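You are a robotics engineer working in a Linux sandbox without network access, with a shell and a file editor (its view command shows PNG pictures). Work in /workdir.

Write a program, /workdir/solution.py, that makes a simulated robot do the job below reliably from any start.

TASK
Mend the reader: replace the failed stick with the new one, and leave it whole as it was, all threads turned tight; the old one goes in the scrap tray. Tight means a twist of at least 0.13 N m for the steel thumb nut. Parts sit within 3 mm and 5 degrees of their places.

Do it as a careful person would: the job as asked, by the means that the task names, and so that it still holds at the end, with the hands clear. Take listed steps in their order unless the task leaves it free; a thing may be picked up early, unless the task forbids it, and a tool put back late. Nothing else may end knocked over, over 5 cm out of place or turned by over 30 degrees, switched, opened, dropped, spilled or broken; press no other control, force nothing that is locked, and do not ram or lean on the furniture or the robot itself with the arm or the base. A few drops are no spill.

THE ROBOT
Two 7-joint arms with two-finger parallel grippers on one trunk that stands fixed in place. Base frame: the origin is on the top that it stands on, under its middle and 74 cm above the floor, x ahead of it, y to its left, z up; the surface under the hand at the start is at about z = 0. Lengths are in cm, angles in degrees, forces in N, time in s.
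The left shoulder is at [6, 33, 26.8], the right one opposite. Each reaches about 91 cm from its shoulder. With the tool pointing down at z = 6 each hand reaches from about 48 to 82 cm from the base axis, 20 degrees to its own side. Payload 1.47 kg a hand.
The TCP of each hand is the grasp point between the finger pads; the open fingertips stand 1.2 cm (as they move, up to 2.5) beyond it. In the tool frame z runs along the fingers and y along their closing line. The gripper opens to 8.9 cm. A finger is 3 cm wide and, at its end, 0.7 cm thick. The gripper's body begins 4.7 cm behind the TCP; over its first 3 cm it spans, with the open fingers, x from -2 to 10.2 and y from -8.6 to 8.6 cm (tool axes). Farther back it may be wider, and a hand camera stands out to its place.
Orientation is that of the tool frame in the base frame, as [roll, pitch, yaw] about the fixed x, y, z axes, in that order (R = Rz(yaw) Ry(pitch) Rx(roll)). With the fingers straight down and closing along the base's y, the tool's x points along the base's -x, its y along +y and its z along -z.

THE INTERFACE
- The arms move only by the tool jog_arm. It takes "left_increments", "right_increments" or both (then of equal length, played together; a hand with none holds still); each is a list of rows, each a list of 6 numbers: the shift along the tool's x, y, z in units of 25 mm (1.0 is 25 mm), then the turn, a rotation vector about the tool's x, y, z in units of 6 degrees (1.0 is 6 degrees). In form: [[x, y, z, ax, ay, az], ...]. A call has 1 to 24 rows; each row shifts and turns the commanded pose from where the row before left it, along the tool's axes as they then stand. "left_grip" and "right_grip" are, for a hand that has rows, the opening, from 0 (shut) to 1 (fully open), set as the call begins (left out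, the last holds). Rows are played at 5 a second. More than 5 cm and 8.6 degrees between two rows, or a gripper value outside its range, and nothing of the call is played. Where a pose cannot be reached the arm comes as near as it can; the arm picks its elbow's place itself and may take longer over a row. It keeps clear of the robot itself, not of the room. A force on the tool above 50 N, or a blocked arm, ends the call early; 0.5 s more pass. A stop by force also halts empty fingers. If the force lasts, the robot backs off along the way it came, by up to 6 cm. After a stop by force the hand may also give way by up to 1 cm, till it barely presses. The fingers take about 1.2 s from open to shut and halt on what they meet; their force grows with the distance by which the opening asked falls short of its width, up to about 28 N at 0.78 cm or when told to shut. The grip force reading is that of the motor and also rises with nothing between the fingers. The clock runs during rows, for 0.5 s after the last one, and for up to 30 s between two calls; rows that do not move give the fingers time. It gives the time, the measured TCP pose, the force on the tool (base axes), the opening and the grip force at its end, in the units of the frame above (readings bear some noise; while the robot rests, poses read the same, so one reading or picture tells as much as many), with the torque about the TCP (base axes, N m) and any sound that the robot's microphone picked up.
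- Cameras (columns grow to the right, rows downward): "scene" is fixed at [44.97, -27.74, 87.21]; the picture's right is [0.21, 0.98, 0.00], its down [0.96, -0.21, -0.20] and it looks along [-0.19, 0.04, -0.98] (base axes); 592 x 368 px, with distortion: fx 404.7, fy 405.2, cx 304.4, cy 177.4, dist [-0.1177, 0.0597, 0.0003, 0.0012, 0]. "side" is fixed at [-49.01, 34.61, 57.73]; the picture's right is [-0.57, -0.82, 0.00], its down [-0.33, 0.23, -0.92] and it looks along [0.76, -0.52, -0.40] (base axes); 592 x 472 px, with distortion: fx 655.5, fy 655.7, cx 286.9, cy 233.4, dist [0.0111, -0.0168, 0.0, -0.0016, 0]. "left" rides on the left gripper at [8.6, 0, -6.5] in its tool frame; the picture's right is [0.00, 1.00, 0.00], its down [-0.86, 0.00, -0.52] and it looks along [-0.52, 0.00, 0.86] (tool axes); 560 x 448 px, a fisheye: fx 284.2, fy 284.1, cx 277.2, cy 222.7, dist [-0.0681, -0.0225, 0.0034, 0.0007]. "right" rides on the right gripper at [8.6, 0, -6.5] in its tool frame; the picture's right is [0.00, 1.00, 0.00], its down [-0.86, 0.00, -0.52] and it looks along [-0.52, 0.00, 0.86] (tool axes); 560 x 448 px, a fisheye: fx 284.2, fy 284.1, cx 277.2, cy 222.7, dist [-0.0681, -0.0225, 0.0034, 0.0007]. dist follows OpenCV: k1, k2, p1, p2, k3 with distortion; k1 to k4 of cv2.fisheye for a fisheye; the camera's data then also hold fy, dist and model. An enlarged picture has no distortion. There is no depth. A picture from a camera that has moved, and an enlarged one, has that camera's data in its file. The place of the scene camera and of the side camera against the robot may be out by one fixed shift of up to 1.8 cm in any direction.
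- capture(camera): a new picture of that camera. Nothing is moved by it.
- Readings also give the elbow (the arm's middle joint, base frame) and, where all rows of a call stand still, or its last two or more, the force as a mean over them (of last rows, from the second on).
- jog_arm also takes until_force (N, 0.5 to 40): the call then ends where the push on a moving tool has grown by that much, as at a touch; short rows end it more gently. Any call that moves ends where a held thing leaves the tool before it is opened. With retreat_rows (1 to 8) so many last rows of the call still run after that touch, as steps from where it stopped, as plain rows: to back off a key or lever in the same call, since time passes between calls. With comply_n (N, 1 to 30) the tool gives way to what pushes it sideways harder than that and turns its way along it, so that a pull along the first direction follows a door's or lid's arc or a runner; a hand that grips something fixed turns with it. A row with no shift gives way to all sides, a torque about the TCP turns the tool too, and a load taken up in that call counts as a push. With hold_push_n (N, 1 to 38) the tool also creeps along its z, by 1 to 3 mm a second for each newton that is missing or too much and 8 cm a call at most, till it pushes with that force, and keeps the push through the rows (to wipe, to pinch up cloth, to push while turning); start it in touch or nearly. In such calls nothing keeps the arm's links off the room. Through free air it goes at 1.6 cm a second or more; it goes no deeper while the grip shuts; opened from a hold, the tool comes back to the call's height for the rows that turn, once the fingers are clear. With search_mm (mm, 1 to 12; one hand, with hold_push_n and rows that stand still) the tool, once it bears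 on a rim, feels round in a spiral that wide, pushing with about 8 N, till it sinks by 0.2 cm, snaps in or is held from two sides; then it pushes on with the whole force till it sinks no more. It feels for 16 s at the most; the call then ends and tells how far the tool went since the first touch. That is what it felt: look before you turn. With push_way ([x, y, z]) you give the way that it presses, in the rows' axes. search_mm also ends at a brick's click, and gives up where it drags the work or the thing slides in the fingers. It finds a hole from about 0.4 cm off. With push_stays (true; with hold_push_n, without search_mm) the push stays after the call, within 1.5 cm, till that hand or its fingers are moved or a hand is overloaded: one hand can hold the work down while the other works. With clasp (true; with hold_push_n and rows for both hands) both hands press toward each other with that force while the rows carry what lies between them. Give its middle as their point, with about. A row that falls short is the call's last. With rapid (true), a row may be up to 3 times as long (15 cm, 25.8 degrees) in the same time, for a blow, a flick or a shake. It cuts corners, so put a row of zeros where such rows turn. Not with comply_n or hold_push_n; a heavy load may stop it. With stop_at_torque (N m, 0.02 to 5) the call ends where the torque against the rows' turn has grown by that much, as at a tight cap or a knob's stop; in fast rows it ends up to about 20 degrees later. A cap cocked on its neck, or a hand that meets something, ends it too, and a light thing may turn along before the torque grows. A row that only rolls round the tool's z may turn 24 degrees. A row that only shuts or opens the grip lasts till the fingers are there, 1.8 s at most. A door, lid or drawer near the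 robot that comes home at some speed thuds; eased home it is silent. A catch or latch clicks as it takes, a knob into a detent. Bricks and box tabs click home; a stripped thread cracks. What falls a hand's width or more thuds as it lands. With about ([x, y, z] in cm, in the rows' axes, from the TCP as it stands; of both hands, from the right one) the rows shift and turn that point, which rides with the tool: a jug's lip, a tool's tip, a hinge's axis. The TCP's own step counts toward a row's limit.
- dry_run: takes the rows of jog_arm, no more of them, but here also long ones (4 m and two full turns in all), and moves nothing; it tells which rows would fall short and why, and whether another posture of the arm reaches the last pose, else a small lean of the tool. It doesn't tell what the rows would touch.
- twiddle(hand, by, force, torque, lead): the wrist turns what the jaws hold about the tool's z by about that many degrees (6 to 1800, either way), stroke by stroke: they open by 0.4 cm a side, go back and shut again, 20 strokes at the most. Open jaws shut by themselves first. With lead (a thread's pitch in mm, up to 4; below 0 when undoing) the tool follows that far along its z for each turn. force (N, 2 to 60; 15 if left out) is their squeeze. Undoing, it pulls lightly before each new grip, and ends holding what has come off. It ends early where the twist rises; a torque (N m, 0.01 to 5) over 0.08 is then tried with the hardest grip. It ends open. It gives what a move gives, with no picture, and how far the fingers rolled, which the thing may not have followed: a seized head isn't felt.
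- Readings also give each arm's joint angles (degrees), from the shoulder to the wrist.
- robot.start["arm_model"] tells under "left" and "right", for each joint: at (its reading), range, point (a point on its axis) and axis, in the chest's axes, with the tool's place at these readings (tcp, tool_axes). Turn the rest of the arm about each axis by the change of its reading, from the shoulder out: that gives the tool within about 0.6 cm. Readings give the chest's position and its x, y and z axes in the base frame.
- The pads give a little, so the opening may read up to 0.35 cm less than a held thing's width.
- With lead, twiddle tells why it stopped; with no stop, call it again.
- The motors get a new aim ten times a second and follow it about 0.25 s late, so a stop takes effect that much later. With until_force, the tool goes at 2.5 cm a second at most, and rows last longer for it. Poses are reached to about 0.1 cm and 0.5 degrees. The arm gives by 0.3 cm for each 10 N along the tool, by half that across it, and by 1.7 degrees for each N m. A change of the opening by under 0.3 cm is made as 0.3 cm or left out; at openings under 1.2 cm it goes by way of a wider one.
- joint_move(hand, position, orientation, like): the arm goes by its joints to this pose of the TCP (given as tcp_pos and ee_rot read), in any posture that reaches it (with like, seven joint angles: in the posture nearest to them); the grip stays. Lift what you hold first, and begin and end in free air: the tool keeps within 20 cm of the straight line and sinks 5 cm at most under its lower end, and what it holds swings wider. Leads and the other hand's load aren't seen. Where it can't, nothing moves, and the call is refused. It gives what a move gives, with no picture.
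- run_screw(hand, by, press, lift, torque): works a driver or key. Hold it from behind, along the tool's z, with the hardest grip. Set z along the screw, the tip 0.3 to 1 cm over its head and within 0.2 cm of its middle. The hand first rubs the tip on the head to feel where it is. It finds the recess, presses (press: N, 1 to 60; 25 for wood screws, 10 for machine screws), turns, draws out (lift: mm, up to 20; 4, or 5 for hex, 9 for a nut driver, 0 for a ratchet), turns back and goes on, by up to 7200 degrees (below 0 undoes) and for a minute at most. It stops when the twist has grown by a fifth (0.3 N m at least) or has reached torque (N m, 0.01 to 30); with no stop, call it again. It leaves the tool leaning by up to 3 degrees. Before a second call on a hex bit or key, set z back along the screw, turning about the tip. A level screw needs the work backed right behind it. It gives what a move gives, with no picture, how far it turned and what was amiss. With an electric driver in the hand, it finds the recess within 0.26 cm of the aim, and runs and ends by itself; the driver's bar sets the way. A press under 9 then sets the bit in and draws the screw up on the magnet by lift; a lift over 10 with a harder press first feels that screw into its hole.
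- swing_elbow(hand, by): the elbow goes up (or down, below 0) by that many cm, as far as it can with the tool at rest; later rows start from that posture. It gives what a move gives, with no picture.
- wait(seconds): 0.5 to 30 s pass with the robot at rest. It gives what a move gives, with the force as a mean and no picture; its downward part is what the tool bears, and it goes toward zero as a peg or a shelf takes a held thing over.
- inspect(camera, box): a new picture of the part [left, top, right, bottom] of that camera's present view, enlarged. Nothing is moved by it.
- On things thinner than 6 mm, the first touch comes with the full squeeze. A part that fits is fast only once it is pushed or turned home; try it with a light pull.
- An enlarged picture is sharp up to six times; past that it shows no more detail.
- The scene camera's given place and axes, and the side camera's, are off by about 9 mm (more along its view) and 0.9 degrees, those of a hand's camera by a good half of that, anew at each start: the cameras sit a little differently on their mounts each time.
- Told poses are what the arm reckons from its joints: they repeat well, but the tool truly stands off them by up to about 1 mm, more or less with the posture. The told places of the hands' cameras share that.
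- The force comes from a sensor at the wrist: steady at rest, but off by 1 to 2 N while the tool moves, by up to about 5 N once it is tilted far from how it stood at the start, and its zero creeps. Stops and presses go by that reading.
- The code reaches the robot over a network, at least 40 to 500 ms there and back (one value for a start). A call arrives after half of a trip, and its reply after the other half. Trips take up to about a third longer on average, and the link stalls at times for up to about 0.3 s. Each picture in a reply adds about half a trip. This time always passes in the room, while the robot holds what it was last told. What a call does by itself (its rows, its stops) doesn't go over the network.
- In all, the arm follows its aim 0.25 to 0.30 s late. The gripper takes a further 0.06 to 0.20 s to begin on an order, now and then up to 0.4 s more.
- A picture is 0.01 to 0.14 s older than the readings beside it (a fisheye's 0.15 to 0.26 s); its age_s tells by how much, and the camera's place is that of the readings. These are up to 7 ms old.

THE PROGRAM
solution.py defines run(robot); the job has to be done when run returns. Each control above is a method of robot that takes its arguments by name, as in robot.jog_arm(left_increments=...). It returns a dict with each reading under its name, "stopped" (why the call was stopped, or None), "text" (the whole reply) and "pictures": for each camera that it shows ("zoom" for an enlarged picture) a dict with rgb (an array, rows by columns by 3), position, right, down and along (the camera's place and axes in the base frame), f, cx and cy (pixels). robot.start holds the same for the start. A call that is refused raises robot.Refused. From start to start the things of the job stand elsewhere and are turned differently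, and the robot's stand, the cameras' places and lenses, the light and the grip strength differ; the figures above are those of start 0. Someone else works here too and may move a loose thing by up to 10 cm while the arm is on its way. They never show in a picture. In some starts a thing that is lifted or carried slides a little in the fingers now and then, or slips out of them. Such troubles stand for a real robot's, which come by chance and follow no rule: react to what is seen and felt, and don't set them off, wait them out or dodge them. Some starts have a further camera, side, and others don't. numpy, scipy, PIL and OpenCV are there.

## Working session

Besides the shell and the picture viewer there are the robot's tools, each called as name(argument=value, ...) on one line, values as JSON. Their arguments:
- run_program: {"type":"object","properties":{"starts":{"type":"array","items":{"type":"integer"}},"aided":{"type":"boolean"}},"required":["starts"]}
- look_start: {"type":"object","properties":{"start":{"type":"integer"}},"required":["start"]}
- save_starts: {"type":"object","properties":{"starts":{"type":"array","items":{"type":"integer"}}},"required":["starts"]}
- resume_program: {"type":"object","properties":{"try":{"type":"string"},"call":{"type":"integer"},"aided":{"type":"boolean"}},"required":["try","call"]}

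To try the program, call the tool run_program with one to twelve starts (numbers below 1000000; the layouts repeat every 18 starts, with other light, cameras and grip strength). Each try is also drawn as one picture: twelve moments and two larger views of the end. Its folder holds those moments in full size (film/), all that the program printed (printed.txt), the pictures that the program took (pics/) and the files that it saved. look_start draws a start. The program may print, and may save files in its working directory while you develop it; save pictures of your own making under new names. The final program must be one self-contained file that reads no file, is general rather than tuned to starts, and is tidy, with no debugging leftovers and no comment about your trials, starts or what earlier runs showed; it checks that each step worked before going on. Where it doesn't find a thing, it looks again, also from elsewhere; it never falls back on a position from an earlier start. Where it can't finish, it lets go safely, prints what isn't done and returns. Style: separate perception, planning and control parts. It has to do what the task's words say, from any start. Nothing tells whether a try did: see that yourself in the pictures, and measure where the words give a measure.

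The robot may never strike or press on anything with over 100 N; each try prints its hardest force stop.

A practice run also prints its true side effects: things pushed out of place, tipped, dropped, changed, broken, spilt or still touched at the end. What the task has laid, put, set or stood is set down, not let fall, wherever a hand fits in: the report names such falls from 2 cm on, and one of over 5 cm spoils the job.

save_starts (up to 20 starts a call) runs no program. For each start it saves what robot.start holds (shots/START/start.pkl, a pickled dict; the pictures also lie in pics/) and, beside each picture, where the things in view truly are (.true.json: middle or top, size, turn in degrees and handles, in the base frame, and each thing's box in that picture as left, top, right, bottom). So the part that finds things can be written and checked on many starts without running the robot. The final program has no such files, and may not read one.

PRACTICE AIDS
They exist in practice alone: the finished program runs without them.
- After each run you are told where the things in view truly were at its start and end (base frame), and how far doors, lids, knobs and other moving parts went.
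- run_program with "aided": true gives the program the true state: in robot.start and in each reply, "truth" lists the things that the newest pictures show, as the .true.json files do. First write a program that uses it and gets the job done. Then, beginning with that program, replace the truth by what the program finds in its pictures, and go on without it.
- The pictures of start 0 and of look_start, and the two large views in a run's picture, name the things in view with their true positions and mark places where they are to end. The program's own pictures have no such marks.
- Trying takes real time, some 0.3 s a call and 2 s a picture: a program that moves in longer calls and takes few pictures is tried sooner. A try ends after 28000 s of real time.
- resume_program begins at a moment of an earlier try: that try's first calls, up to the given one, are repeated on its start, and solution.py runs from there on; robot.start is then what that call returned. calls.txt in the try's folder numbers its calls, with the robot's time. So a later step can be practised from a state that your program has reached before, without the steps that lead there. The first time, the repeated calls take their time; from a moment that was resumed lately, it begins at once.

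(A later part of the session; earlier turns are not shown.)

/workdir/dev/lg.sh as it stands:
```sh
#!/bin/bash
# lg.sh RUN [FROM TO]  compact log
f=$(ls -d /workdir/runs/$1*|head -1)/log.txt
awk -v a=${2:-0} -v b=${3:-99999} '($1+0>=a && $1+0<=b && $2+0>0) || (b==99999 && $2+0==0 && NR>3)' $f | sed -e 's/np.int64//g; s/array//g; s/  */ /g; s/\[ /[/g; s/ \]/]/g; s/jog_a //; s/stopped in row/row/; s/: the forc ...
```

run_program(starts=[24,25,26,27,28,29,30,31,32,33,34,35], aided=true)

```text
start 24: the program ran to its end; ended at 122 s after 98 calls; force stops 0; side effects: none; picture: runs/033_start24/film.png
truly, at the start (base frame, cm): reader base middle [18.1, 5.8, 2.0], turned -55.0 degrees; heat sink middle [18.1, 5.8, 3.1], turned -55.0 degrees; fan hood middle [18.1, 5.8, 3.8], turned -55.0 degrees; new stick middle [12.8, -19.3, 0.4], turned 9.0 degrees; steel thumb nut middle [13.5, 12.3, 3.5], turned -55.0 degrees; steel thumb nut middle [22.7, -0.8, 3.5], turned -55.0 degrees; failed stick middle [18.3, 5.5, 1.8], turned 35.0 degrees; scrap tray top [30.6, -15.4, 0.4], turned -32.0 degrees; side panel middle [38.5, 26.7, 5.8], turned -90.0 degrees; side panel middle [42.1, 26.7, 5.8], turned -90.0 degrees; side panel holder middle [40.0, 26.7, 0.8], turned -90.0 degrees; red thumb nut middle [28.5, 23.7, 0.6], turned -90.0 degrees; red thumb nut middle [28.5, 18.2, 0.6], turned -90.0 degrees; red thumb nut middle [28.5, 29.2, 0.6], turned -90.0 degrees; reader leaflet middle [55.8, -6.3, 13.3], turned -91.0 degrees; scrap tray middle [30.6, -15.4, 1.1], turned -32.0 degrees
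truly, at the end (base frame, cm): reader base middle [18.1, 5.8, 2.0], turned -55.0 degrees; heat sink middle [18.1, 5.8, 3.1], turned -55.0 degrees; fan hood middle [18.1, 5.8, 3.8], turned -55.0 degrees; new stick middle [12.8, -19.3, 0.4], turned 9.0 degrees; steel thumb nut middle [13.5, 12.3, 3.5], turned -55.0 degrees; steel thumb nut middle [22.7, -0.8, 3.5], turned -55.0 degrees; failed stick middle [18.3, 5.5, 1.8], turned 35.0 degrees; scrap tray top [30.6, -15.4, 0.4], turned -32.0 degrees
== 0 [0 0s] find the reader, the new stick and the tray
[98 120s] Could not find the reader, the new stick and the tray: the right camera could not be calibrated.
[98 120s] Not done: find the reader, the new stick and the tray; undo the first nut; put the first nut aside; undo the second nut; put the second nut aside; take the hood off; take the heat sink off; look into the reader; pull the plug; draw the old stick from its socket; put the old stick in the tray; lay the new stick in; push the new stick home; push the plug in; put the heat sink on; put the hood on; put the first nut on; tighten the first nut; put the second nut on; tighten the second nut; check the work.
END calls 98 sim 120 real 183 cpu 31

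start 25: the program ran to its end; ended at 1320 s after 746 calls; force stops 1, the hardest at 68 N; side effects: none; picture: runs/033_start25/film.png
truly, at the start (base frame, cm): reader base middle [36.9, -3.7, 2.0], turned -64.0 degrees; heat sink middle [36.9, -3.7, 3.1], turned -64.0 degrees; fan hood middle [36.9, -3.7, 3.8], turned -64.0 degrees; new stick middle [34.5, -24.7, 0.4], turned 27.0 degrees; steel thumb nut middle [33.4, 3.5, 3.5], turned -64.0 degrees; steel thumb nut middle [40.5, -10.8, 3.5], turned -64.0 degrees; failed stick middle [37.1, -3.9, 1.8], turned 26.0 degrees; scrap tray top [15.9, -14.6, 0.4], turned 4.0 degrees; reader leaflet middle [61.2, -12.6, 13.3], turned -90.0 degrees; side panel middle [43.5, 26.7, 5.8], turned -90.0 degrees; side panel middle [47.1, 26.7, 5.8], turned -90.0 degrees; red thumb nut middle [33.5, 18.2, 0.6], turned -90.0 degrees; backup cell middle [24.5, 19.2, 2.5], turned -90.0 degrees; red thumb nut middle [33.5, 23.7, 0.6], turned -90.0 degrees; case fan middle [25.5, 25.7, 2.9], turned -90.0 degrees; side panel holder middle [45.0, 26.7, 0.8], turned -90.0 degrees
truly, at the end (base frame, cm): reader base middle [37.0, -4.0, 2.0], turned -63.0 degrees; heat sink middle [37.1, -4.1, 3.1], turned -63.0 degrees; fan hood middle [6.6, 13.9, 1.2], turned -49.0 degrees; new stick middle [37.2, -4.3, 1.8], turned 27.0 degrees; retaining plug middle [35.2, -0.3, 1.9], turned -23.0 degrees; steel thumb nut middle [45.5, 6.4, 0.6], turned 96.0 degrees; steel thumb nut middle [30.5, 10.9, 0.6], turned 35.0 degrees; failed stick middle [16.2, -14.6, 0.8], turned 94.0 degrees; scrap tray top [15.9, -14.6, 0.4], turned 4.0 degrees; backup cell middle [24.5, 19.2, 2.5], turned -90.0 degrees; case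 fan middle [25.5, 25.7, 2.9], turned -90.0 degrees; dust filter middle [25.5, 29.1, 4.0], turned -90.0 degrees; cache module middle [25.5, 32.5, 2.4], turned -90.0 degrees; controller card middle [25.5, 35.9, 4.3], turned -90.0 degrees; red thumb nut middle [33.5, 18.2, 0.6], turned -90.0 degrees; raid parts holder middle [25.5, 30.7, 0.7], turned -90.0 degrees
== 0 [0 0s] find the reader, the new stick and the tray
== 1 [79 142s] undo the first nut
== 2 [187 338s] put the first nut aside
== 3 [203 366s] undo the second nut
== 4 [311 554s] put the second nut aside
== 5 [327 581s] take the hood off
== 6 [344 614s] take the heat sink off
== 7 [360 644s] look into the reader
== 8 [363 648s] pull the plug
== 9 [415 748s] draw the old stick from its socket
== 10 [497 901s] put the old stick in the tray
== 11 [522 947s] lay the new stick in
== 12 [540 980s] push the new stick home
== 13 [582 1059s] push the plug in
== 14 [698 1236s] put the heat sink on
== 15 [717 1269s] put the hood on
[743 1316s] Could not put the hood on: the right arm finds no way there.
[746 1320s] Not done: put the hood on; put the first nut on; tighten the first nut; put the second nut on; tighten the second nut; check the work.
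END calls 746 sim 1320 real 1347 cpu 67

start 26: the program ran to its end; ended at 996 s after 543 calls; force stops 0; side effects: none; picture: runs/033_start26/film.png
truly, at the start (base frame, cm): reader base middle [19.3, 2.0, 2.0], turned -108.0 degrees; heat sink middle [19.3, 2.0, 3.1], turned -108.0 degrees; fan hood middle [19.3, 2.0, 3.8], turned -108.0 degrees; new stick middle [21.9, -29.2, 0.4], turned 15.0 degrees; retaining plug middle [20.6, 6.0, 1.8], turned -108.0 degrees; steel thumb nut middle [21.7, 9.6, 3.5], turned -108.0 degrees; steel thumb nut middle [16.9, -5.6, 3.5], turned -108.0 degrees; failed stick middle [19.2, 1.7, 1.8], turned -18.0 degrees; scrap tray top [35.8, -21.1, 0.4], turned -76.0 degrees; side panel middle [43.5, 21.7, 5.8], turned -90.0 degrees; side panel middle [47.1, 21.7, 5.8], turned -90.0 degrees; red thumb nut middle [33.5, 13.2, 0.6], turned -90.0 degrees; backup cell middle [24.5, 14.2, 2.5], turned -90.0 degrees; red thumb nut middle [33.5, 18.7, 0.6], turned -90.0 degrees; case fan middle [25.5, 20.7, 2.9], turned -90.0 degrees; dust filter middle [25.5, 24.1, 4.0], turned -90.0 degrees
truly, at the end (base frame, cm): reader base middle [19.2, 2.1, 2.0], turned -108.0 degrees; heat sink middle [32.2, 0.1, 0.9], turned -108.0 degrees; fan hood middle [15.7, -16.4, 1.2], turned -167.0 degrees; new stick middle [21.9, -29.2, 0.4], turned 15.0 degrees; retaining plug middle [41.2, 1.4, 1.3], turned 117.0 degrees; steel thumb nut middle [41.2, 1.4, 0.6], turned -13.0 degrees; steel thumb nut middle [39.8, -4.5, 0.6], turned -12.0 degrees; failed stick middle [36.1, -21.2, 0.8], turned -166.0 degrees; scrap tray top [35.8, -21.1, 0.4], turned -76.0 degrees; scrap tray middle [35.8, -21.1, 1.1], turned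 -76.0 degrees; backup cell middle [24.5, 14.2, 2.5], turned -90.0 degrees; red thumb nut middle [33.5, 13.2, 0.6], turned -90.0 degrees; reader leaflet middle [61.9, -15.9, 13.3], turned -85.0 degrees
== 0 [0 0s] find the reader, the new stick and the tray
== 1 [103 154s] undo the first nut
== 2 [212 361s] put the first nut aside
== 3 [228 390s] undo the second nut
== 4 [336 586s] put the second nut aside
== 5 [352 616s] take the hood off
== 6 [368 647s] take the heat sink off
== 7 [384 677s] look into the reader
== 8 [387 681s] pull the plug
== 9 [431 780s] draw the old stick from its socket
== 10 [511 936s] put the old stick in the tray
== 11 [532 972s] lay the new stick in
[540 993s] Could not lay the new stick in: the left arm finds no way there.
[543 996s] Not done: lay the new stick in; push the new stick home; push the plug in; put the heat sink on; put the hood on; put the first nut on; tighten the first nut; put the second nut on; tighten the second nut; check the work.
END calls 543 sim 996 real 1047 cpu 62

start 27: the program ran to its end; ended at 426 s after 210 calls; force stops 0; side effects: nvme nut1 is still touched; picture: runs/033_start27/film.png
truly, at the start (base frame, cm): reader base middle [22.1, -12.9, 2.0], turned -52.0 degrees; heat sink middle [22.1, -12.9, 3.1], turned -52.0 degrees; fan hood middle [22.1, -12.9, 3.8], turned -52.0 degrees; new stick middle [10.5, -22.9, 0.4], turned -8.0 degrees; steel thumb nut middle [17.1, -6.6, 3.5], turned -52.0 degrees; steel thumb nut middle [27.0, -19.2, 3.5], turned -52.0 degrees; scrap tray top [25.0, -33.3, 0.4], turned -90.0 degrees; reader leaflet middle [47.3, -21.9, 13.3], turned -78.0 degrees; side panel middle [37.1, 16.7, 5.8], turned -90.0 degrees; side panel middle [33.5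, 16.7, 5.8], turned -90.0 degrees; scrap tray middle [25.0, -33.3, 1.1], turned -90.0 degrees; red thumb nut middle [23.5, 8.2, 0.6], turned -90.0 degrees; side panel holder middle [35.0, 16.7, 0.8], turned -90.0 degrees; red thumb nut middle [23.5, 13.7, 0.6], turned -90.0 degrees; backup cell middle [14.5, 9.2, 2.5], turned -90.0 degrees; red thumb nut middle [23.5, 19.2, 0.6], turned -90.0 degrees
truly, at the end (base frame, cm): reader base middle [22.1, -12.9, 2.0], turned -52.0 degrees; heat sink middle [22.1, -12.9, 3.1], turned -52.0 degrees; fan hood middle [22.1, -12.9, 3.8], turned -52.0 degrees; new stick middle [10.5, -22.9, 0.4], turned -8.0 degrees; steel thumb nut middle [17.2, -6.6, 3.5], turned -52.0 degrees; steel thumb nut middle [13.6, -13.3, 31.6], turned 37.0 degrees; scrap tray top [25.0, -33.3, 0.4], turned -90.0 degrees; backup cell middle [14.5, 9.2, 2.5], turned -90.0 degrees; scrap tray middle [25.0, -33.3, 1.1], turned -90.0 degrees; red thumb nut middle [23.5, 8.2, 0.6], turned -90.0 degrees; case fan middle [15.5, 15.7, 2.9], turned -90.0 degrees; reader leaflet middle [47.3, -21.9, 13.3], turned -78.0 degrees; red thumb nut middle [23.5, 13.7, 0.6], turned -90.0 degrees; dust filter middle [15.5, 19.1, 4.0], turned -90.0 degrees
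== 0 [0 0s] find the reader, the new stick and the tray
== 1 [58 133s] undo the first nut
== 2 [171 370s] put the first nut aside
[197 410s] Could not put the first nut aside: the left arm finds no way there.
[210 426s] The left hand could not be cleared: the left arm finds no way there.
[210 426s] Not done: put the first nut aside; undo the second nut; put the second nut aside; take the hood off; take the heat sink off; look into the reader; pull the plug; draw the old stick from its socket; put the old stick in the tray; lay the new stick in; push the new stick home; push the plug in; put the heat sink on; put the hood on; put the first nut on; tighten the first nut; put the second nut on; tighten the second nut; check the work.
END calls 210 sim 426 real 497 cpu 25

start 28: the program ran to its end; ended at 997 s after 591 calls; force stops 0; side effects: none; picture: runs/033_start28/film.png
truly, at the start (base frame, cm): reader base middle [21.5, 2.7, 2.0], turned -88.0 degrees; heat sink middle [21.5, 2.7, 3.1], turned -88.0 degrees; fan hood middle [21.5, 2.7, 3.8], turned -88.0 degrees; new stick middle [27.9, -12.6, 0.4], turned 3.0 degrees; steel thumb nut middle [21.2, 10.7, 3.5], turned -88.0 degrees; steel thumb nut middle [21.7, -5.3, 3.5], turned -88.0 degrees; scrap tray top [35.0, -23.3, 0.4], turned -90.0 degrees; side panel middle [43.5, 26.7, 5.8], turned -90.0 degrees; side panel middle [47.1, 26.7, 5.8], turned -90.0 degrees; side panel holder middle [45.0, 26.7, 0.8], turned -90.0 degrees; red thumb nut middle [33.5, 18.2, 0.6], turned -90.0 degrees; red thumb nut middle [33.5, 23.7, 0.6], turned -90.0 degrees; scrap tray middle [35.0, -23.3, 1.1], turned -90.0 degrees; backup cell middle [24.5, 19.2, 2.5], turned -90.0 degrees; red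 thumb nut middle [33.5, 29.2, 0.6], turned -90.0 degrees; case fan middle [25.5, 25.7, 2.9], turned -90.0 degrees
truly, at the end (base frame, cm): reader base middle [21.5, 2.5, 2.0], turned -88.0 degrees; heat sink middle [21.5, 2.5, 3.1], turned -88.0 degrees; fan hood middle [9.0, 12.6, 1.2], turned -73.0 degrees; new stick middle [21.5, 2.2, 1.8], turned 2.0 degrees; retaining plug middle [21.4, 6.7, 1.8], turned -119.0 degrees; steel thumb nut middle [43.5, 2.2, 0.6], turned 69.0 degrees; steel thumb nut middle [18.0, 18.7, 0.6], turned 6.0 degrees; failed stick middle [35.0, -23.7, 0.8], turned 0.0 degrees; scrap tray top [35.0, -23.3, 0.4], turned -90.0 degrees; backup cell middle [24.5, 19.2, 2.5], turned -90.0 degrees; case fan middle [25.5, 25.7, 2.9], turned -90.0 degrees; dust filter middle [25.5, 29.1, 4.0], turned -90.0 degrees; cache module middle [25.5, 32.5, 2.4], turned -90.0 degrees; controller card middle [25.5, 35.9, 4.3], turned -90.0 degrees; red thumb nut middle [33.5, 18.2, 0.6], turned -90.0 degrees; raid parts holder middle [25.5, 30.7, 0.7], turned -90.0 degrees
== 0 [0 0s] find the reader, the new stick and the tray
== 1 [59 104s] undo the first nut
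== 2 [168 291s] put the first nut aside
== 3 [185 320s] undo the second nut
== 4 [293 496s] put the second nut aside
== 5 [309 523s] take the hood off
== 6 [325 552s] take the heat sink off
== 7 [341 579s] look into the reader
== 8 [344 583s] pull the plug
== 9 [387 668s] draw the old stick from its socket
== 10 [436 748s] put the old stick in the tray
== 11 [460 786s] lay the new stick in
== 12 [477 812s] push the new stick home
== 13 [519 880s] push the plug in
== 14 [547 928s] put the heat sink on
== 15 [564 956s] put the hood on
[588 994s] Could not put the hood on: the right arm finds no way there.
[591 997s] Not done: put the hood on; put the first nut on; tighten the first nut; put the second nut on; tighten the second nut; check the work.
END calls 591 sim 997 real 1051 cpu 54

start 29: the program ran to its end; ended at 1228 s after 727 calls; force stops 0; side effects: none; picture: runs/033_start29/film.png
truly, at the start (base frame, cm): reader base middle [24.2, -6.5, 2.0], turned -87.0 degrees; heat sink middle [24.2, -6.5, 3.1], turned -87.0 degrees; fan hood middle [24.2, -6.5, 3.8], turned -87.0 degrees; new stick middle [11.3, -13.2, 0.4], turned -18.0 degrees; steel thumb nut middle [23.8, 1.5, 3.5], turned -87.0 degrees; steel thumb nut middle [24.6, -14.4, 3.5], turned -87.0 degrees; scrap tray top [35.7, -22.7, 0.4], turned 111.0 degrees; scrap tray middle [35.7, -22.7, 1.1], turned 111.0 degrees; reader leaflet middle [61.4, -14.4, 13.3], turned -78.0 degrees; side panel middle [47.1, 21.7, 5.8], turned -90.0 degrees; side panel middle [43.5, 21.7, 5.8], turned -90.0 degrees; red thumb nut middle [33.5, 13.2, 0.6], turned -90.0 degrees; side panel holder middle [45.0, 21.7, 0.8], turned -90.0 degrees; red thumb nut middle [33.5, 18.7, 0.6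], turned -90.0 degrees; backup cell middle [24.5, 14.2, 2.5], turned -90.0 degrees; case fan middle [25.5, 20.7, 2.9], turned -90.0 degrees
truly, at the end (base frame, cm): reader base middle [24.2, -6.5, 2.0], turned -87.0 degrees; heat sink middle [13.3, 16.9, 0.9], turned -102.0 degrees; fan hood middle [47.8, -32.5, 1.2], turned -87.0 degrees; new stick middle [11.3, -13.2, 0.4], turned -18.0 degrees; retaining plug middle [4.3, 14.1, 1.3], turned -15.0 degrees; steel thumb nut middle [41.7, -35.2, 0.6], turned 5.0 degrees; steel thumb nut middle [4.3, 14.1, 0.6], turned 72.0 degrees; failed stick middle [35.8, -22.7, 0.8], turned -159.0 degrees; scrap tray top [35.8, -22.7, 0.4], turned 112.0 degrees; scrap tray middle [35.8, -22.7, 1.1], turned 112.0 degrees; backup cell middle [24.5, 14.2, 2.5], turned -90.0 degrees
== 0 [0 0s] find the reader, the new stick and the tray
== 1 [52 97s] undo the first nut
== 2 [160 274s] put the first nut aside
== 3 [177 302s] undo the second nut
== 4 [285 475s] put the second nut aside
== 5 [302 505s] take the hood off
== 6 [319 537s] take the heat sink off
== 7 [338 568s] look into the reader
== 8 [342 574s] pull the plug
[422 701s] Trouble: the second nut is not where it was; looking for it.
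[537 907s] Trouble: the plug is not where it fell; looking for it.
== 9 [599 1006s] draw the old stick from its socket
== 10 [676 1148s] put the old stick in the tray
== 11 [698 1181s] lay the new stick in
[724 1224s] Could not lay the new stick in: the left arm finds no way there.
[727 1228s] Not done: lay the new stick in; push the new stick home; push the plug in; put the heat sink on; put the hood on; put the first nut on; tighten the first nut; put the second nut on; tighten the second nut; check the work.
END calls 727 sim 1228 real 1241 cpu 96

start 30: the program ran to its end; ended at 334 s after 183 calls; force stops 0; side effects: none; picture: runs/033_start30/film.png
truly, at the start (base frame, cm): reader base middle [32.8, -4.5, 2.0], turned -50.0 degrees; heat sink middle [32.8, -4.5, 3.1], turned -50.0 degrees; fan hood middle [32.8, -4.5, 3.8], turned -50.0 degrees; new stick middle [18.9, -10.0, 0.4], turned 26.0 degrees; steel thumb nut middle [27.7, 1.6, 3.5], turned -50.0 degrees; steel thumb nut middle [37.9, -10.6, 3.5], turned -50.0 degrees; failed stick middle [33.0, -4.7, 1.8], turned 40.0 degrees; scrap tray top [35.0, -23.3, 0.4], turned -90.0 degrees; scrap tray middle [35.0, -23.3, 1.1], turned -90.0 degrees; side panel middle [43.5, 26.7, 5.8], turned -90.0 degrees; side panel middle [47.1, 26.7, 5.8], turned -90.0 degrees; reader leaflet middle [57.7, -14.8, 13.3], turned -96.0 degrees; red thumb nut middle [33.5, 18.2, 0.6], turned -90.0 degrees; backup cell middle [24.5, 19.2, 2.5], turned -90.0 degrees; red thumb nut middle [33.5, 23.7, 0.6], turned -90.0 degrees; case fan middle [25.5, 25.7, 2.9], turned -90.0 degrees
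truly, at the end (base frame, cm): reader base middle [32.8, -4.5, 2.0], turned -50.0 degrees; heat sink middle [32.8, -4.5, 3.1], turned -50.0 degrees; fan hood middle [32.8, -4.5, 3.8], turned -50.0 degrees; new stick middle [18.9, -10.0, 0.4], turned 26.0 degrees; steel thumb nut middle [27.7, 1.6, 3.5], turned -50.0 degrees; steel thumb nut middle [38.0, -10.6, 3.9], turned 49.0 degrees; failed stick middle [33.0, -4.7, 1.8], turned 40.0 degrees; scrap tray top [35.0, -23.3, 0.4], turned -90.0 degrees; reader leaflet middle [57.7, -14.8, 13.3], turned -96.0 degrees; scrap tray middle [35.0, -23.3, 1.1], turned -90.0 degrees; red thumb nut middle [33.5, 18.2, 0.6], turned -90.0 degrees; backup cell middle [24.5, 19.2, 2.5], turned -90.0 degrees; red thumb nut middle [33.5, 23.7, 0.6], turned -90.0 degrees; side panel middle [43.5, 26.7, 5.8], turned -90.0 degrees; side panel middle [47.1, 26.7, 5.8], turned -90.0 degrees; case fan middle [25.5, 25.7, 2.9], turned -90.0 degrees
== 0 [0 0s] find the reader, the new stick and the tray
== 1 [69 123s] undo the first nut
== 2 [180 329s] put the first nut aside
[180 329s] Could not put the first nut aside: there is no room to put the hood down.
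[183 334s] Not done: put the first nut aside; undo the second nut; put the second nut aside; take the hood off; take the heat sink off; look into the reader; pull the plug; draw the old stick from its socket; put the old stick in the tray; lay the new stick in; push the new stick home; push the plug in; put the heat sink on; put the hood on; put the first nut on; tighten the first nut; put the second nut on; tighten the second nut; check the work.
END calls 183 sim 334 real 414 cpu 23

start 31: the program ran to its end; ended at 1384 s after 638 calls; force stops 0; side effects: none; picture: runs/033_start31/film.png
truly, at the start (base frame, cm): reader base middle [25.6, -4.8, 2.0], turned -78.0 degrees; heat sink middle [25.6, -4.8, 3.1], turned -78.0 degrees; fan hood middle [25.6, -4.8, 3.8], turned -78.0 degrees; new stick middle [15.1, -23.6, 0.4], turned 29.0 degrees; steel thumb nut middle [24.0, 3.0, 3.5], turned -78.0 degrees; steel thumb nut middle [27.2, -12.6, 3.5], turned -78.0 degrees; scrap tray top [32.2, -21.7, 0.4], turned 10.0 degrees; side panel middle [38.5, 16.7, 5.8], turned -90.0 degrees; side panel middle [42.1, 16.7, 5.8], turned -90.0 degrees; red thumb nut middle [28.5, 8.2, 0.6], turned -90.0 degrees; side panel holder middle [40.0, 16.7, 0.8], turned -90.0 degrees; reader leaflet middle [56.1, -21.5, 13.3], turned -88.0 degrees; red thumb nut middle [28.5, 13.7, 0.6], turned -90.0 degrees; backup cell middle [19.5, 9.2, 2.5], turned -90.0 degrees; scrap tray middle [32.2, -21.7, 1.1], turned 10.0 degrees; case fan middle [20.5, 15.7, 2.9], turned -90.0 degrees
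truly, at the end (base frame, cm): reader base middle [25.6, -4.9, 2.0], turned -78.0 degrees; heat sink middle [25.7, -4.9, 3.1], turned -78.0 degrees; fan hood middle [8.5, 14.2, 1.2], turned -48.0 degrees; new stick middle [25.7, -5.2, 1.8], turned 12.0 degrees; retaining plug middle [24.8, -0.7, 1.8], turned -48.0 degrees; steel thumb nut middle [-0.4, -20.3, 0.6], turned 131.0 degrees; steel thumb nut middle [17.6, -11.4, 0.6], turned 11.0 degrees; failed stick middle [32.5, -21.6, 0.8], turned -80.0 degrees; scrap tray top [32.2, -21.7, 0.4], turned 10.0 degrees; dust filter middle [20.5, 19.1, 4.0], turned -90.0 degrees; case fan middle [20.5, 15.7, 2.9], turned -90.0 degrees; backup cell middle [19.5, 9.2, 2.5], turned -90.0 degrees; controller card middle [20.5, 25.9, 4.3], turned -90.0 degrees; cache module middle [20.5, 22.5, 2.4], turned -90.0 degrees; raid parts holder middle [20.5, 20.7, 0.7], turned -90.0 degrees; red thumb nut middle [28.5, 13.7, 0.6], turned -90.0 degrees
== 0 [0 0s] find the reader, the new stick and the tray
== 1 [63 142s] undo the first nut
== 2 [171 367s] put the first nut aside
== 3 [187 398s] undo the second nut
== 4 [295 615s] put the second nut aside
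== 5 [312 648s] take the hood off
== 6 [334 703s] take the heat sink off
== 7 [353 753s] look into the reader
== 8 [356 758s] pull the plug
== 9 [399 865s] draw the old stick from its socket
== 10 [474 1036s] put the old stick in the tray
== 11 [504 1101s] lay the new stick in
== 12 [521 1138s] push the new stick home
== 13 [561 1228s] push the plug in
== 14 [592 1292s] put the heat sink on
== 15 [609 1328s] put the hood on
[635 1379s] Could not put the hood on: the right arm finds no way there.
[638 1383s] Not done: put the hood on; put the first nut on; tighten the first nut; put the second nut on; tighten the second nut; check the work.
END calls 638 sim 1383 real 1326 cpu 57

start 32: the program ran to its end; ended at 738 s after 416 calls; force stops 1, the hardest at 50 N; side effects: nvme peg is still touched; picture: runs/033_start32/film.png
truly, at the start (base frame, cm): reader base middle [30.4, 2.1, 2.0], turned -106.0 degrees; heat sink middle [30.4, 2.1, 3.1], turned -106.0 degrees; fan hood middle [30.4, 2.1, 3.8], turned -106.0 degrees; new stick middle [20.7, -17.0, 0.4], turned 33.0 degrees; steel thumb nut middle [32.7, 9.8, 3.5], turned -106.0 degrees; steel thumb nut middle [28.2, -5.5, 3.5], turned -106.0 degrees; scrap tray top [30.0, -23.3, 0.4], turned -90.0 degrees; reader leaflet middle [59.1, -7.6, 13.3], turned -85.0 degrees; side panel middle [38.5, 26.7, 5.8], turned -90.0 degrees; side panel middle [42.1, 26.7, 5.8], turned -90.0 degrees; scrap tray middle [30.0, -23.3, 1.1], turned -90.0 degrees; red thumb nut middle [28.5, 18.2, 0.6], turned -90.0 degrees; red thumb nut middle [28.5, 23.7, 0.6], turned -90.0 degrees; side panel holder middle [40.0, 26.7, 0.8], turned -90.0 degrees; backup cell middle [19.5, 19.2, 2.5], turned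 -90.0 degrees; case fan middle [20.5, 25.7, 2.9], turned -90.0 degrees
truly, at the end (base frame, cm): reader base middle [30.3, 2.1, 2.0], turned -106.0 degrees; heat sink middle [18.0, 4.7, 0.9], turned -107.0 degrees; fan hood middle [42.0, -4.4, 1.2], turned -91.0 degrees; new stick middle [20.7, -17.0, 0.4], turned 33.0 degrees; retaining plug middle [33.1, -7.4, 33.2], turned -105.0 degrees; steel thumb nut middle [42.0, -20.9, 0.6], turned -12.0 degrees; steel thumb nut middle [11.9, 15.2, 0.6], turned -10.0 degrees; failed stick middle [30.2, 1.8, 1.8], turned -16.0 degrees; scrap tray top [30.0, -23.3, 0.4], turned -90.0 degrees; scrap tray middle [30.0, -23.3, 1.1], turned -90.0 degrees; reader leaflet middle [59.1, -7.6, 13.3], turned -85.0 degrees; red thumb nut middle [28.5, 18.2, 0.6], turned -90.0 degrees; backup cell middle [19.5, 19.2, 2.5], turned -90.0 degrees; red thumb nut middle [28.5, 23.7, 0.6], turned -90.0 degrees; side panel middle [38.5, 26.7, 5.8], turned -90.0 degrees; side panel middle [42.1, 26.7, 5.8], turned -90.0 degrees
== 0 [0 0s] find the reader, the new stick and the tray
== 1 [56 108s] undo the first nut
== 2 [165 300s] put the first nut aside
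== 3 [181 329s] undo the second nut
== 4 [289 521s] put the second nut aside
== 5 [306 552s] take the hood off
== 6 [322 581s] take the heat sink off
[331 598s] Trouble: the heat sink slipped out of the fingers; looking for it.
== 7 [356 644s] look into the reader
== 8 [359 648s] pull the plug
[391 711s] Could not pull the plug: the right arm did not get there (out of reach).
[413 733s] The left hand could not be cleared: the left arm finds no way there.
[416 738s] Not done: pull the plug; draw the old stick from its socket; put the old stick in the tray; lay the new stick in; push the new stick home; push the plug in; put the heat sink on; put the hood on; put the first nut on; tighten the first nut; put the second nut on; tighten the second nut; check the work.
END calls 416 sim 738 real 806 cpu 43

start 33: the program ran to its end; ended at 76 s after 33 calls; force stops 0; side effects: none; picture: runs/033_start33/film.png
truly, at the start (base frame, cm): reader base middle [25.6, -34.8, 2.0], turned -134.0 degrees; heat sink middle [25.6, -34.8, 3.1], turned -134.0 degrees; fan hood middle [25.6, -34.8, 3.8], turned -134.0 degrees; new stick middle [33.8, -61.1, 0.4], turned 8.0 degrees; steel thumb nut middle [31.1, -29.0, 3.5], turned -134.0 degrees; steel thumb nut middle [20.1, -40.6, 3.5], turned -134.0 degrees; scrap tray top [17.9, -53.9, 0.4], turned 96.0 degrees; side panel middle [43.5, -8.3, 5.8], turned -90.0 degrees; side panel middle [47.1, -8.3, 5.8], turned -90.0 degrees; controller card middle [25.5, 0.9, 4.3], turned -90.0 degrees; dust filter middle [25.5, -5.9, 4.0], turned -90.0 degrees; red thumb nut middle [33.5, -0.3, 0.6], turned -90.0 degrees; red thumb nut middle [33.5, -5.8, 0.6], turned -90.0 degrees; side panel holder middle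 [45.0, -8.3, 0.8], turned -90.0 degrees; cache module middle [25.5, -2.5, 2.4], turned -90.0 degrees; case fan middle [25.5, -9.3, 2.9], turned -90.0 degrees
truly, at the end (base frame, cm): reader base middle [25.6, -34.8, 2.0], turned -134.0 degrees; heat sink middle [25.6, -34.8, 3.1], turned -134.0 degrees; fan hood middle [25.6, -34.8, 3.8], turned -134.0 degrees; new stick middle [33.8, -61.1, 0.4], turned 8.0 degrees; steel thumb nut middle [31.1, -29.0, 3.5], turned -134.0 degrees; steel thumb nut middle [20.1, -40.6, 3.5], turned -134.0 degrees; scrap tray top [17.9, -53.9, 0.4], turned 96.0 degrees; backup cell middle [24.5, -15.8, 2.5], turned -90.0 degrees; case fan middle [25.5, -9.3, 2.9], turned -90.0 degrees; dust filter middle [25.5, -5.9, 4.0], turned -90.0 degrees; red thumb nut middle [33.5, -16.8, 0.6], turned -90.0 degrees; red thumb nut middle [33.5, -11.3, 0.6], turned -90.0 degrees; cache module middle [25.5, -2.5, 2.4], turned -90.0 degrees; controller card middle [25.5, 0.9, 4.3], turned -90.0 degrees; raid parts holder middle [25.5, -4.3, 0.7], turned -90.0 degrees; side panel middle [43.5, -8.3, 5.8], turned -90.0 degrees
== 0 [0 0s] find the reader, the new stick and the tray
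[30 73s] Could not find the reader, the new stick and the tray: the left arm finds no way there.
[33 76s] Not done: find the reader, the new stick and the tray; undo the first nut; put the first nut aside; undo the second nut; put the second nut aside; take the hood off; take the heat sink off; look into the reader; pull the plug; draw the old stick from its socket; put the old stick in the tray; lay the new stick in; push the new stick home; push the plug in; put the heat sink on; put the hood on; put the first nut on; tighten the first nut; put the second nut on; tighten the second nut; check the work.
END calls 33 sim 76 real 75 cpu 9

start 34: the program ran to its end; ended at 1298 s after 723 calls; force stops 0; side effects: raid cell tipped; raid cell was pushed out of place; picture: runs/033_start34/film.png
truly, at the start (base frame, cm): reader base middle [32.4, -2.9, 2.0], turned -121.0 degrees; heat sink middle [32.4, -2.9, 3.1], turned -121.0 degrees; fan hood middle [32.4, -2.9, 3.8], turned -121.0 degrees; new stick middle [16.4, -21.3, 0.4], turned 38.0 degrees; retaining plug middle [34.6, 0.7, 1.8], turned -121.0 degrees; steel thumb nut middle [36.6, 3.9, 3.5], turned -121.0 degrees; steel thumb nut middle [28.3, -9.7, 3.5], turned -121.0 degrees; failed stick middle [32.3, -3.2, 1.8], turned -31.0 degrees; scrap tray top [30.0, -23.3, 0.4], turned -90.0 degrees; scrap tray middle [30.0, -23.3, 1.1], turned -90.0 degrees; reader leaflet middle [57.1, -14.8, 13.3], turned -84.0 degrees; side panel middle [38.5, 26.7, 5.8], turned -90.0 degrees; side panel middle [42.1, 26.7, 5.8], turned -90.0 degrees; red thumb nut middle [28.5, 18.2, 0.6], turned -90.0 degrees; side panel holder middle [40.0, 26.7, 0.8], turned -90.0 degrees; red thumb nut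 middle [28.5, 23.7, 0.6], turned -90.0 degrees
truly, at the end (base frame, cm): reader base middle [32.4, -3.0, 2.0], turned -122.0 degrees; heat sink middle [32.5, -3.1, 3.1], turned -122.0 degrees; fan hood middle [3.5, 17.6, 1.2], turned -151.0 degrees; new stick middle [32.3, -3.3, 1.8], turned -32.0 degrees; retaining plug middle [34.6, 0.6, 1.8], turned -138.0 degrees; steel thumb nut middle [40.8, -22.8, 0.6], turned 32.0 degrees; steel thumb nut middle [42.3, -7.9, 0.6], turned 97.0 degrees; failed stick middle [30.3, -23.0, 0.8], turned 0.0 degrees; scrap tray top [30.0, -23.4, 0.4], turned -90.0 degrees; case fan middle [20.5, 25.7, 2.9], turned -90.0 degrees; backup cell middle [17.3, 21.6, 0.9], turned -133.0 degrees; dust filter middle [20.5, 29.1, 4.0], turned -90.0 degrees; red thumb nut middle [28.5, 18.2, 0.6], turned -90.0 degrees; cache module middle [20.5, 32.5, 2.4], turned -90.0 degrees; controller card middle [20.5, 35.9, 4.3], turned -90.0 degrees; red thumb nut middle [28.5, 23.7, 0.6], turned -90.0 degrees
== 0 [0 0s] find the reader, the new stick and the tray
== 1 [67 118s] undo the first nut
== 2 [178 308s] put the first nut aside
== 3 [194 336s] undo the second nut
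== 4 [302 520s] put the second nut aside
== 5 [318 548s] take the hood off
[328 570s] Trouble: the hood slipped out of the fingers; looking for it.
== 6 [365 656s] take the heat sink off
[376 680s] Trouble: the heat sink slipped out of the fingers; looking for it.
== 7 [402 725s] look into the reader
== 8 [405 730s] pull the plug
== 9 [447 812s] draw the old stick from its socket
== 10 [573 1043s] put the old stick in the tray
== 11 [593 1073s] lay the new stick in
== 12 [611 1108s] push the new stick home
== 13 [654 1180s] push the plug in
== 14 [676 1218s] put the heat sink on
== 15 [696 1252s] put the hood on
[720 1295s] Could not put the hood on: the right arm finds no way there.
[723 1298s] Not done: put the hood on; put the first nut on; tighten the first nut; put the second nut on; tighten the second nut; check the work.
END calls 723 sim 1298 real 1308 cpu 80

start 35: the program ran to its end; ended at 133 s after 104 calls; force stops 0; side effects: none; picture: runs/033_start35/film.png
truly, at the start (base frame, cm): reader base middle [36.8, -5.4, 2.0], turned -69.0 degrees; heat sink middle [36.8, -5.4, 3.1], turned -69.0 degrees; fan hood middle [36.8, -5.4, 3.8], turned -69.0 degrees; new stick middle [22.9, -25.4, 0.4], turned 39.0 degrees; steel thumb nut middle [34.0, 2.1, 3.5], turned -69.0 degrees; steel thumb nut middle [39.6, -12.9, 3.5], turned -69.0 degrees; failed stick middle [36.9, -5.7, 1.8], turned 21.0 degrees; scrap tray top [19.3, -7.9, 0.4], turned 111.0 degrees; side panel middle [43.5, 21.7, 5.8], turned -90.0 degrees; side panel middle [47.1, 21.7, 5.8], turned -90.0 degrees; reader leaflet middle [60.9, -17.9, 13.3], turned -81.0 degrees; side panel holder middle [45.0, 21.7, 0.8], turned -90.0 degrees; red thumb nut middle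 [33.5, 13.2, 0.6], turned -90.0 degrees; red thumb nut middle [33.5, 18.7, 0.6], turned -90.0 degrees; red thumb nut middle [33.5, 24.2, 0.6], turned -90.0 degrees; case fan middle [25.5, 20.7, 2.9], turned -90.0 degrees
truly, at the end (base frame, cm): reader base middle [36.8, -5.4, 2.0], turned -69.0 degrees; heat sink middle [36.8, -5.4, 3.1], turned -69.0 degrees; fan hood middle [36.8, -5.4, 3.8], turned -69.0 degrees; new stick middle [22.9, -25.4, 0.4], turned 39.0 degrees; steel thumb nut middle [34.0, 2.1, 3.5], turned -69.0 degrees; steel thumb nut middle [39.6, -12.9, 3.5], turned -69.0 degrees; failed stick middle [36.9, -5.7, 1.8], turned 21.0 degrees; scrap tray top [19.3, -7.9, 0.4], turned 111.0 degrees; reader leaflet middle [60.9, -17.9, 13.3], turned -81.0 degrees; scrap tray middle [19.3, -7.9, 1.1], turned 111.0 degrees; red thumb nut middle [33.5, 13.2, 0.6], turned -90.0 degrees; backup cell middle [24.5, 14.2, 2.5], turned -90.0 degrees; side panel middle [43.5, 21.7, 5.8], turned -90.0 degrees; side panel middle [47.1, 21.7, 5.8], turned -90.0 degrees; red thumb nut middle [33.5, 18.7, 0.6], turned -90.0 degrees; case fan middle [25.5, 20.7, 2.9], turned -90.0 degrees
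== 0 [0 0s] find the reader, the new stick and the tray
[101 126s] Could not find the reader, the new stick and the tray: the left camera could not be calibrated.
[104 133s] Not done: find the reader, the new stick and the tray; undo the first nut; put the first nut aside; undo the second nut; put the second nut aside; take the hood off; take the heat sink off; look into the reader; pull the plug; draw the old stick from its socket; put the old stick in the tray; lay the new stick in; push the new stick home; push the plug in; put the heat sink on; put the hood on; put the first nut on; tighten the first nut; put the second nut on; tighten the second nut; check the work.
END calls 104 sim 133 real 189 cpu 31
```

```bash
cd /workdir; dev/lg.sh 033_start28 560 591 | cut -c1-260 | head -60
```

```text
 560 952.9 l 12 [-0.01 0 1.31 0 0 0] force=7 -> [21.4, 2.5, 4.8] [179.8, -0.2, -88.6] F [-0.3, -0.6, 0.8] T [0.16, -0.1, 0.01] w 4.37 
 560 952.9 SLIDE_ON True
 561 954.1 l 1 [0 0 0 0 0 0] grip=6.0 -> [21.42, 2.61, 4.7] [179.8, -0.2, -88.6] F [-0.4, 0.1, -0.2] T [0.01, -0.07, 0.02] w 5.99 
 562 955.5 l 4 [0.02 0.01 -4.5 0 0 0] -> [21.4, 2.61, 9.15] [179.9, -0.3, -88.6] F [-0.4, -0.1, -0.1] T [0.03, -0.07, 0.01] w 5.99 
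 563 955.5 RATE reader left 0.94 [21.4 2.59 -0.05] yaw -88.4 moved [-0.04 -0.01 -0.05 -0.01 0.34 0.02] ERR [-0.09 0.07 -0.1] yaw -0.4 tilt 0
 563 955.5 LOCATE True
 564 955.5 REFIT heat sink on reader True rating 0.97 moved [-0.01 -0.01 0 0.02 -0.03 0] ERR [-0.09 0.05 -0.09] yaw -0.4 tilt 0
 564 955.5 CONFIRM True
 564 955.5 MOVE_PART True cpu 1.4
 564 955.5 ===== 15 put the hood on
 564 955.5 CHOOSE_VISIT ('right', (0))
 564 955.5 ROUTE ('left', ([-22.59, 49.5 , 34.]), 'top 34.0 cost 8.6')
 564 955.5 APPROACH (([-150., -29., -0., 126., -0., 83., 0]), '0.0')
 564 955.5 ROUTE ('left', ([21.4 , 2.61, 34.]), 'top 34.0 cost 0.0')
 565 960.0 l 14 [0.04 0.02 -24.8 0.13 -0.25 0.02] -> [21.45, 2.73, 33.94] [-180.0, -0.2, -88.5] F [-0.5, -0.1, -0.1] T [0.03, -0.09, 0.01] w 5.99 q [56 -27 5 124 3 82 -28] 
 566 965.5 joint l 1 [0 0 0 0 0 0] -> [-22.6, 49.49, 33.95] [180.0, 0.0, 150.1] F [-0.4, -0.2, -0.1] T [0.04, -0.08, 0.02] w 5.99 q [-145 -29 -4 126 -2 83 2] 
 566 965.5 ROUTE ('left', ([-22.59, 49.5 , 34.]), 'top 34.0 cost 0.0')
 567 967.4 r 1 [0 0 0 0 0 0] grip=6.2 -> [-22.62, -49.53, 33.98] [-179.9, 0.0, -150.0] F [-0.1, 0.3, 0.2] T [-0.02, -0.05, 0.01] w 6.16 
 567 967.4 ROUTE ('right', ([8.96, 12.63, 7.88]), 'top 42.0 cost 26.3')
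 567 967.4 APPROACH (([86., -4., -0., 103., -0., 81., -20]), '0.1')
 567 967.4 ROUTE ('right', ([-22.62, -49.53, 34.]), 'top 34.0 cost 0.0')
 568 967.4 REFUSED joint_move it found no way there; nothing moved
 568 967.4 APPROACH (([-150., -29., -0., 125., -0., 83., 0]), '0.0')
 569 968.6 joint r 1 [0 0 0 0 0 0] -> [-22.62, -49.53, 33.98] [-179.9, 0.0, -150.0] F [-0.1, 0.3, 0.2] T [-0.02, -0.05, 0.02] w 6.16 q [-144 -29 -4 126 -2 83 2] 
 570 968.6 REFUSED joint_move it found no way there; nothing moved
 570 968.6 ROUTE ('right', ([8.96, 12.63, 34.]), 'top 34.0 cost 11.9')
 571 974.2 r 24 [4.9 -43.91 0.07 0.04 -0.12 -78.38] -> [13.78, -69.06, 34.05] [-179.9, -0.1, -71.7] F [-0.1, 0.3, 0.1] T [-0.02, -0.05, 0.01] w 6.16 q [-111 -24 26 119 11 83 -17] 
 572 979.6 r 24 [11.47 -52.49 0.04 -0.03 -0.08 -85.5] -> [47.19, -32.25, 34.09] [179.8, 0.1, 13.6] F [0.0, 0.1, 0.2] T [0.0, -0.04, 0.01] w 6.16 q [-73 -30 57 111 24 87 -34] 
 573 985.0 r 24 [19.01 -56.4 0.01 -0.03 -0.03 -85.5] -> [14.23, 11.73, 34.1] [179.8, 0.0, 99.2] F [0.0, 0.1, 0.2] T [0.01, -0.03, 0.02] w 6.16 q [-19 -42 70 101 39 95 -51] 
 574 985.8 r 5 [1.96 -4.84 0 0 0 -7.13] -> [12.71, 12.04, 34.08] [179.8, 0.0, 101.3] F [-0.1, 0.3, 0.2] T [-0.02, -0.04, 0.01] w 6.19 q [-17 -42 70 101 39 95 -51] 
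 575 985.8 REFUSED joint_move it found no way there; nothing moved
 575 985.8 ROUTE ('right', ([8.96, 12.63, 7.88]), 'top 34.1 cost 23.6')
 576 987.2 r 14 [1.44 -3.55 26.19 0.23 0.06 -5.2] -> [12.72, 12.04, 34.08] [179.9, 0.0, 101.3] F [-0.1, 0.2, 0.1] T [-0.01, -0.04, 0.01] w 6.19 q [-17 -42 70 101 39 95 -51] 
 576 987.2 ROUTE ('right', ([8.96, 12.63, 7.88]), 'top 34.1 cost 23.7')
 576 987.2 APPROACH (([86., -4., -0., 103., -0., 81., -20]), '0.1')
 576 987.2 ROUTE ('right', ([12.72, 12.04, 34.]), 'top 34.1 cost 5.6')
 577 987.2 REFUSED joint_move it found no way there; nothing moved
 577 987.2 APPROACH (([79., -5., 2., 104., 0., 81., -20]), '5.4')
 578 987.2 REFUSED joint_move it found no way there; nothing moved
 579 987.2 REFUSED joint_move it found no way there; nothing moved
 579 987.2 ROUTE ('right', ([8.96, 12.63, 34.]), 'top 34.1 cost 3.9')
 580 989.0 r 7 [1.4 -3.54 0.08 0.1 0 -5.2] -> [12.72, 12.04, 34.08] [179.9, 0.0, 101.3] F [-0.1, 0.1, 0.2] T [0.0, -0.04, 0.01] w 6.19 q [-17 -42 70 101 39 95 -51] 
 581 989.0 REFUSED joint_move it found no way there; nothing moved
 581 989.0 ROUTE ('right', ([8.96, 12.63, 7.88]), 'top 34.1 cost 23.7')
 582 990.4 r 14 [1.45 -3.54 26.19 0.13 0.06 -5.2] -> [12.72, 12.04, 34.08] [179.9, 0.0, 101.3] F [-0.2, 0.2, 0.2] T [0.0, -0.05, 0.01] w 6.16 q [-17 -42 70 101 39 95 -51] 
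 582 990.4 ROUTE ('right', ([8.96, 12.63, 7.88]), 'top 34.1 cost 23.7')
 582 990.4 APPROACH (([84., -4., 2., 103., 0., 81., -20]), '0.1')
 582 990.4 ROUTE ('right', ([12.72, 12.04, 34.]), 'top 34.1 cost 5.6')
 583 990.4 REFUSED joint_move it found no way there; nothing moved
 583 990.4 APPROACH (([81., -5., 0., 104., 0., 81., -20]), '5.4')
 584 990.4 REFUSED joint_move it found no way there; nothing moved
 585 990.4 REFUSED joint_move it found no way there; nothing moved
 585 990.4 ROUTE ('right', ([8.96, 12.63, 34.]), 'top 34.1 cost 3.9')
 586 992.1 r 7 [1.4 -3.54 0.08 0.1 0 -5.2] -> [12.72, 12.04, 34.08] [179.9, 0.0, 101.3] F [0.0, 0.4, 0.0] T [-0.03, -0.03, 0.01] w 6.19 q [-17 -42 70 101 39 95 -51] 
 587 992.1 REFUSED joint_move it found no way there; nothing moved
 587 992.1 ROUTE ('right', ([8.96, 12.63, 7.88]), 'top 34.1 cost 23.7')
 588 993.5 r 14 [1.45 -3.54 26.19 0.13 0.06 -5.2] -> [12.72, 12.04, 34.08] [179.9, 0.0, 101.3] F [-0.1, 0.3, 0.1] T [-0.02, -0.03, 0.0] w 6.16 q [-17 -42 70 101 39 95 -51] 
 588 993.5 FAIL in move_part the right arm finds no way there
 588 993.5 PRINT Could not put the hood on: the right arm finds no way there.
 588 993.5 Traceback (most recent call last):
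```

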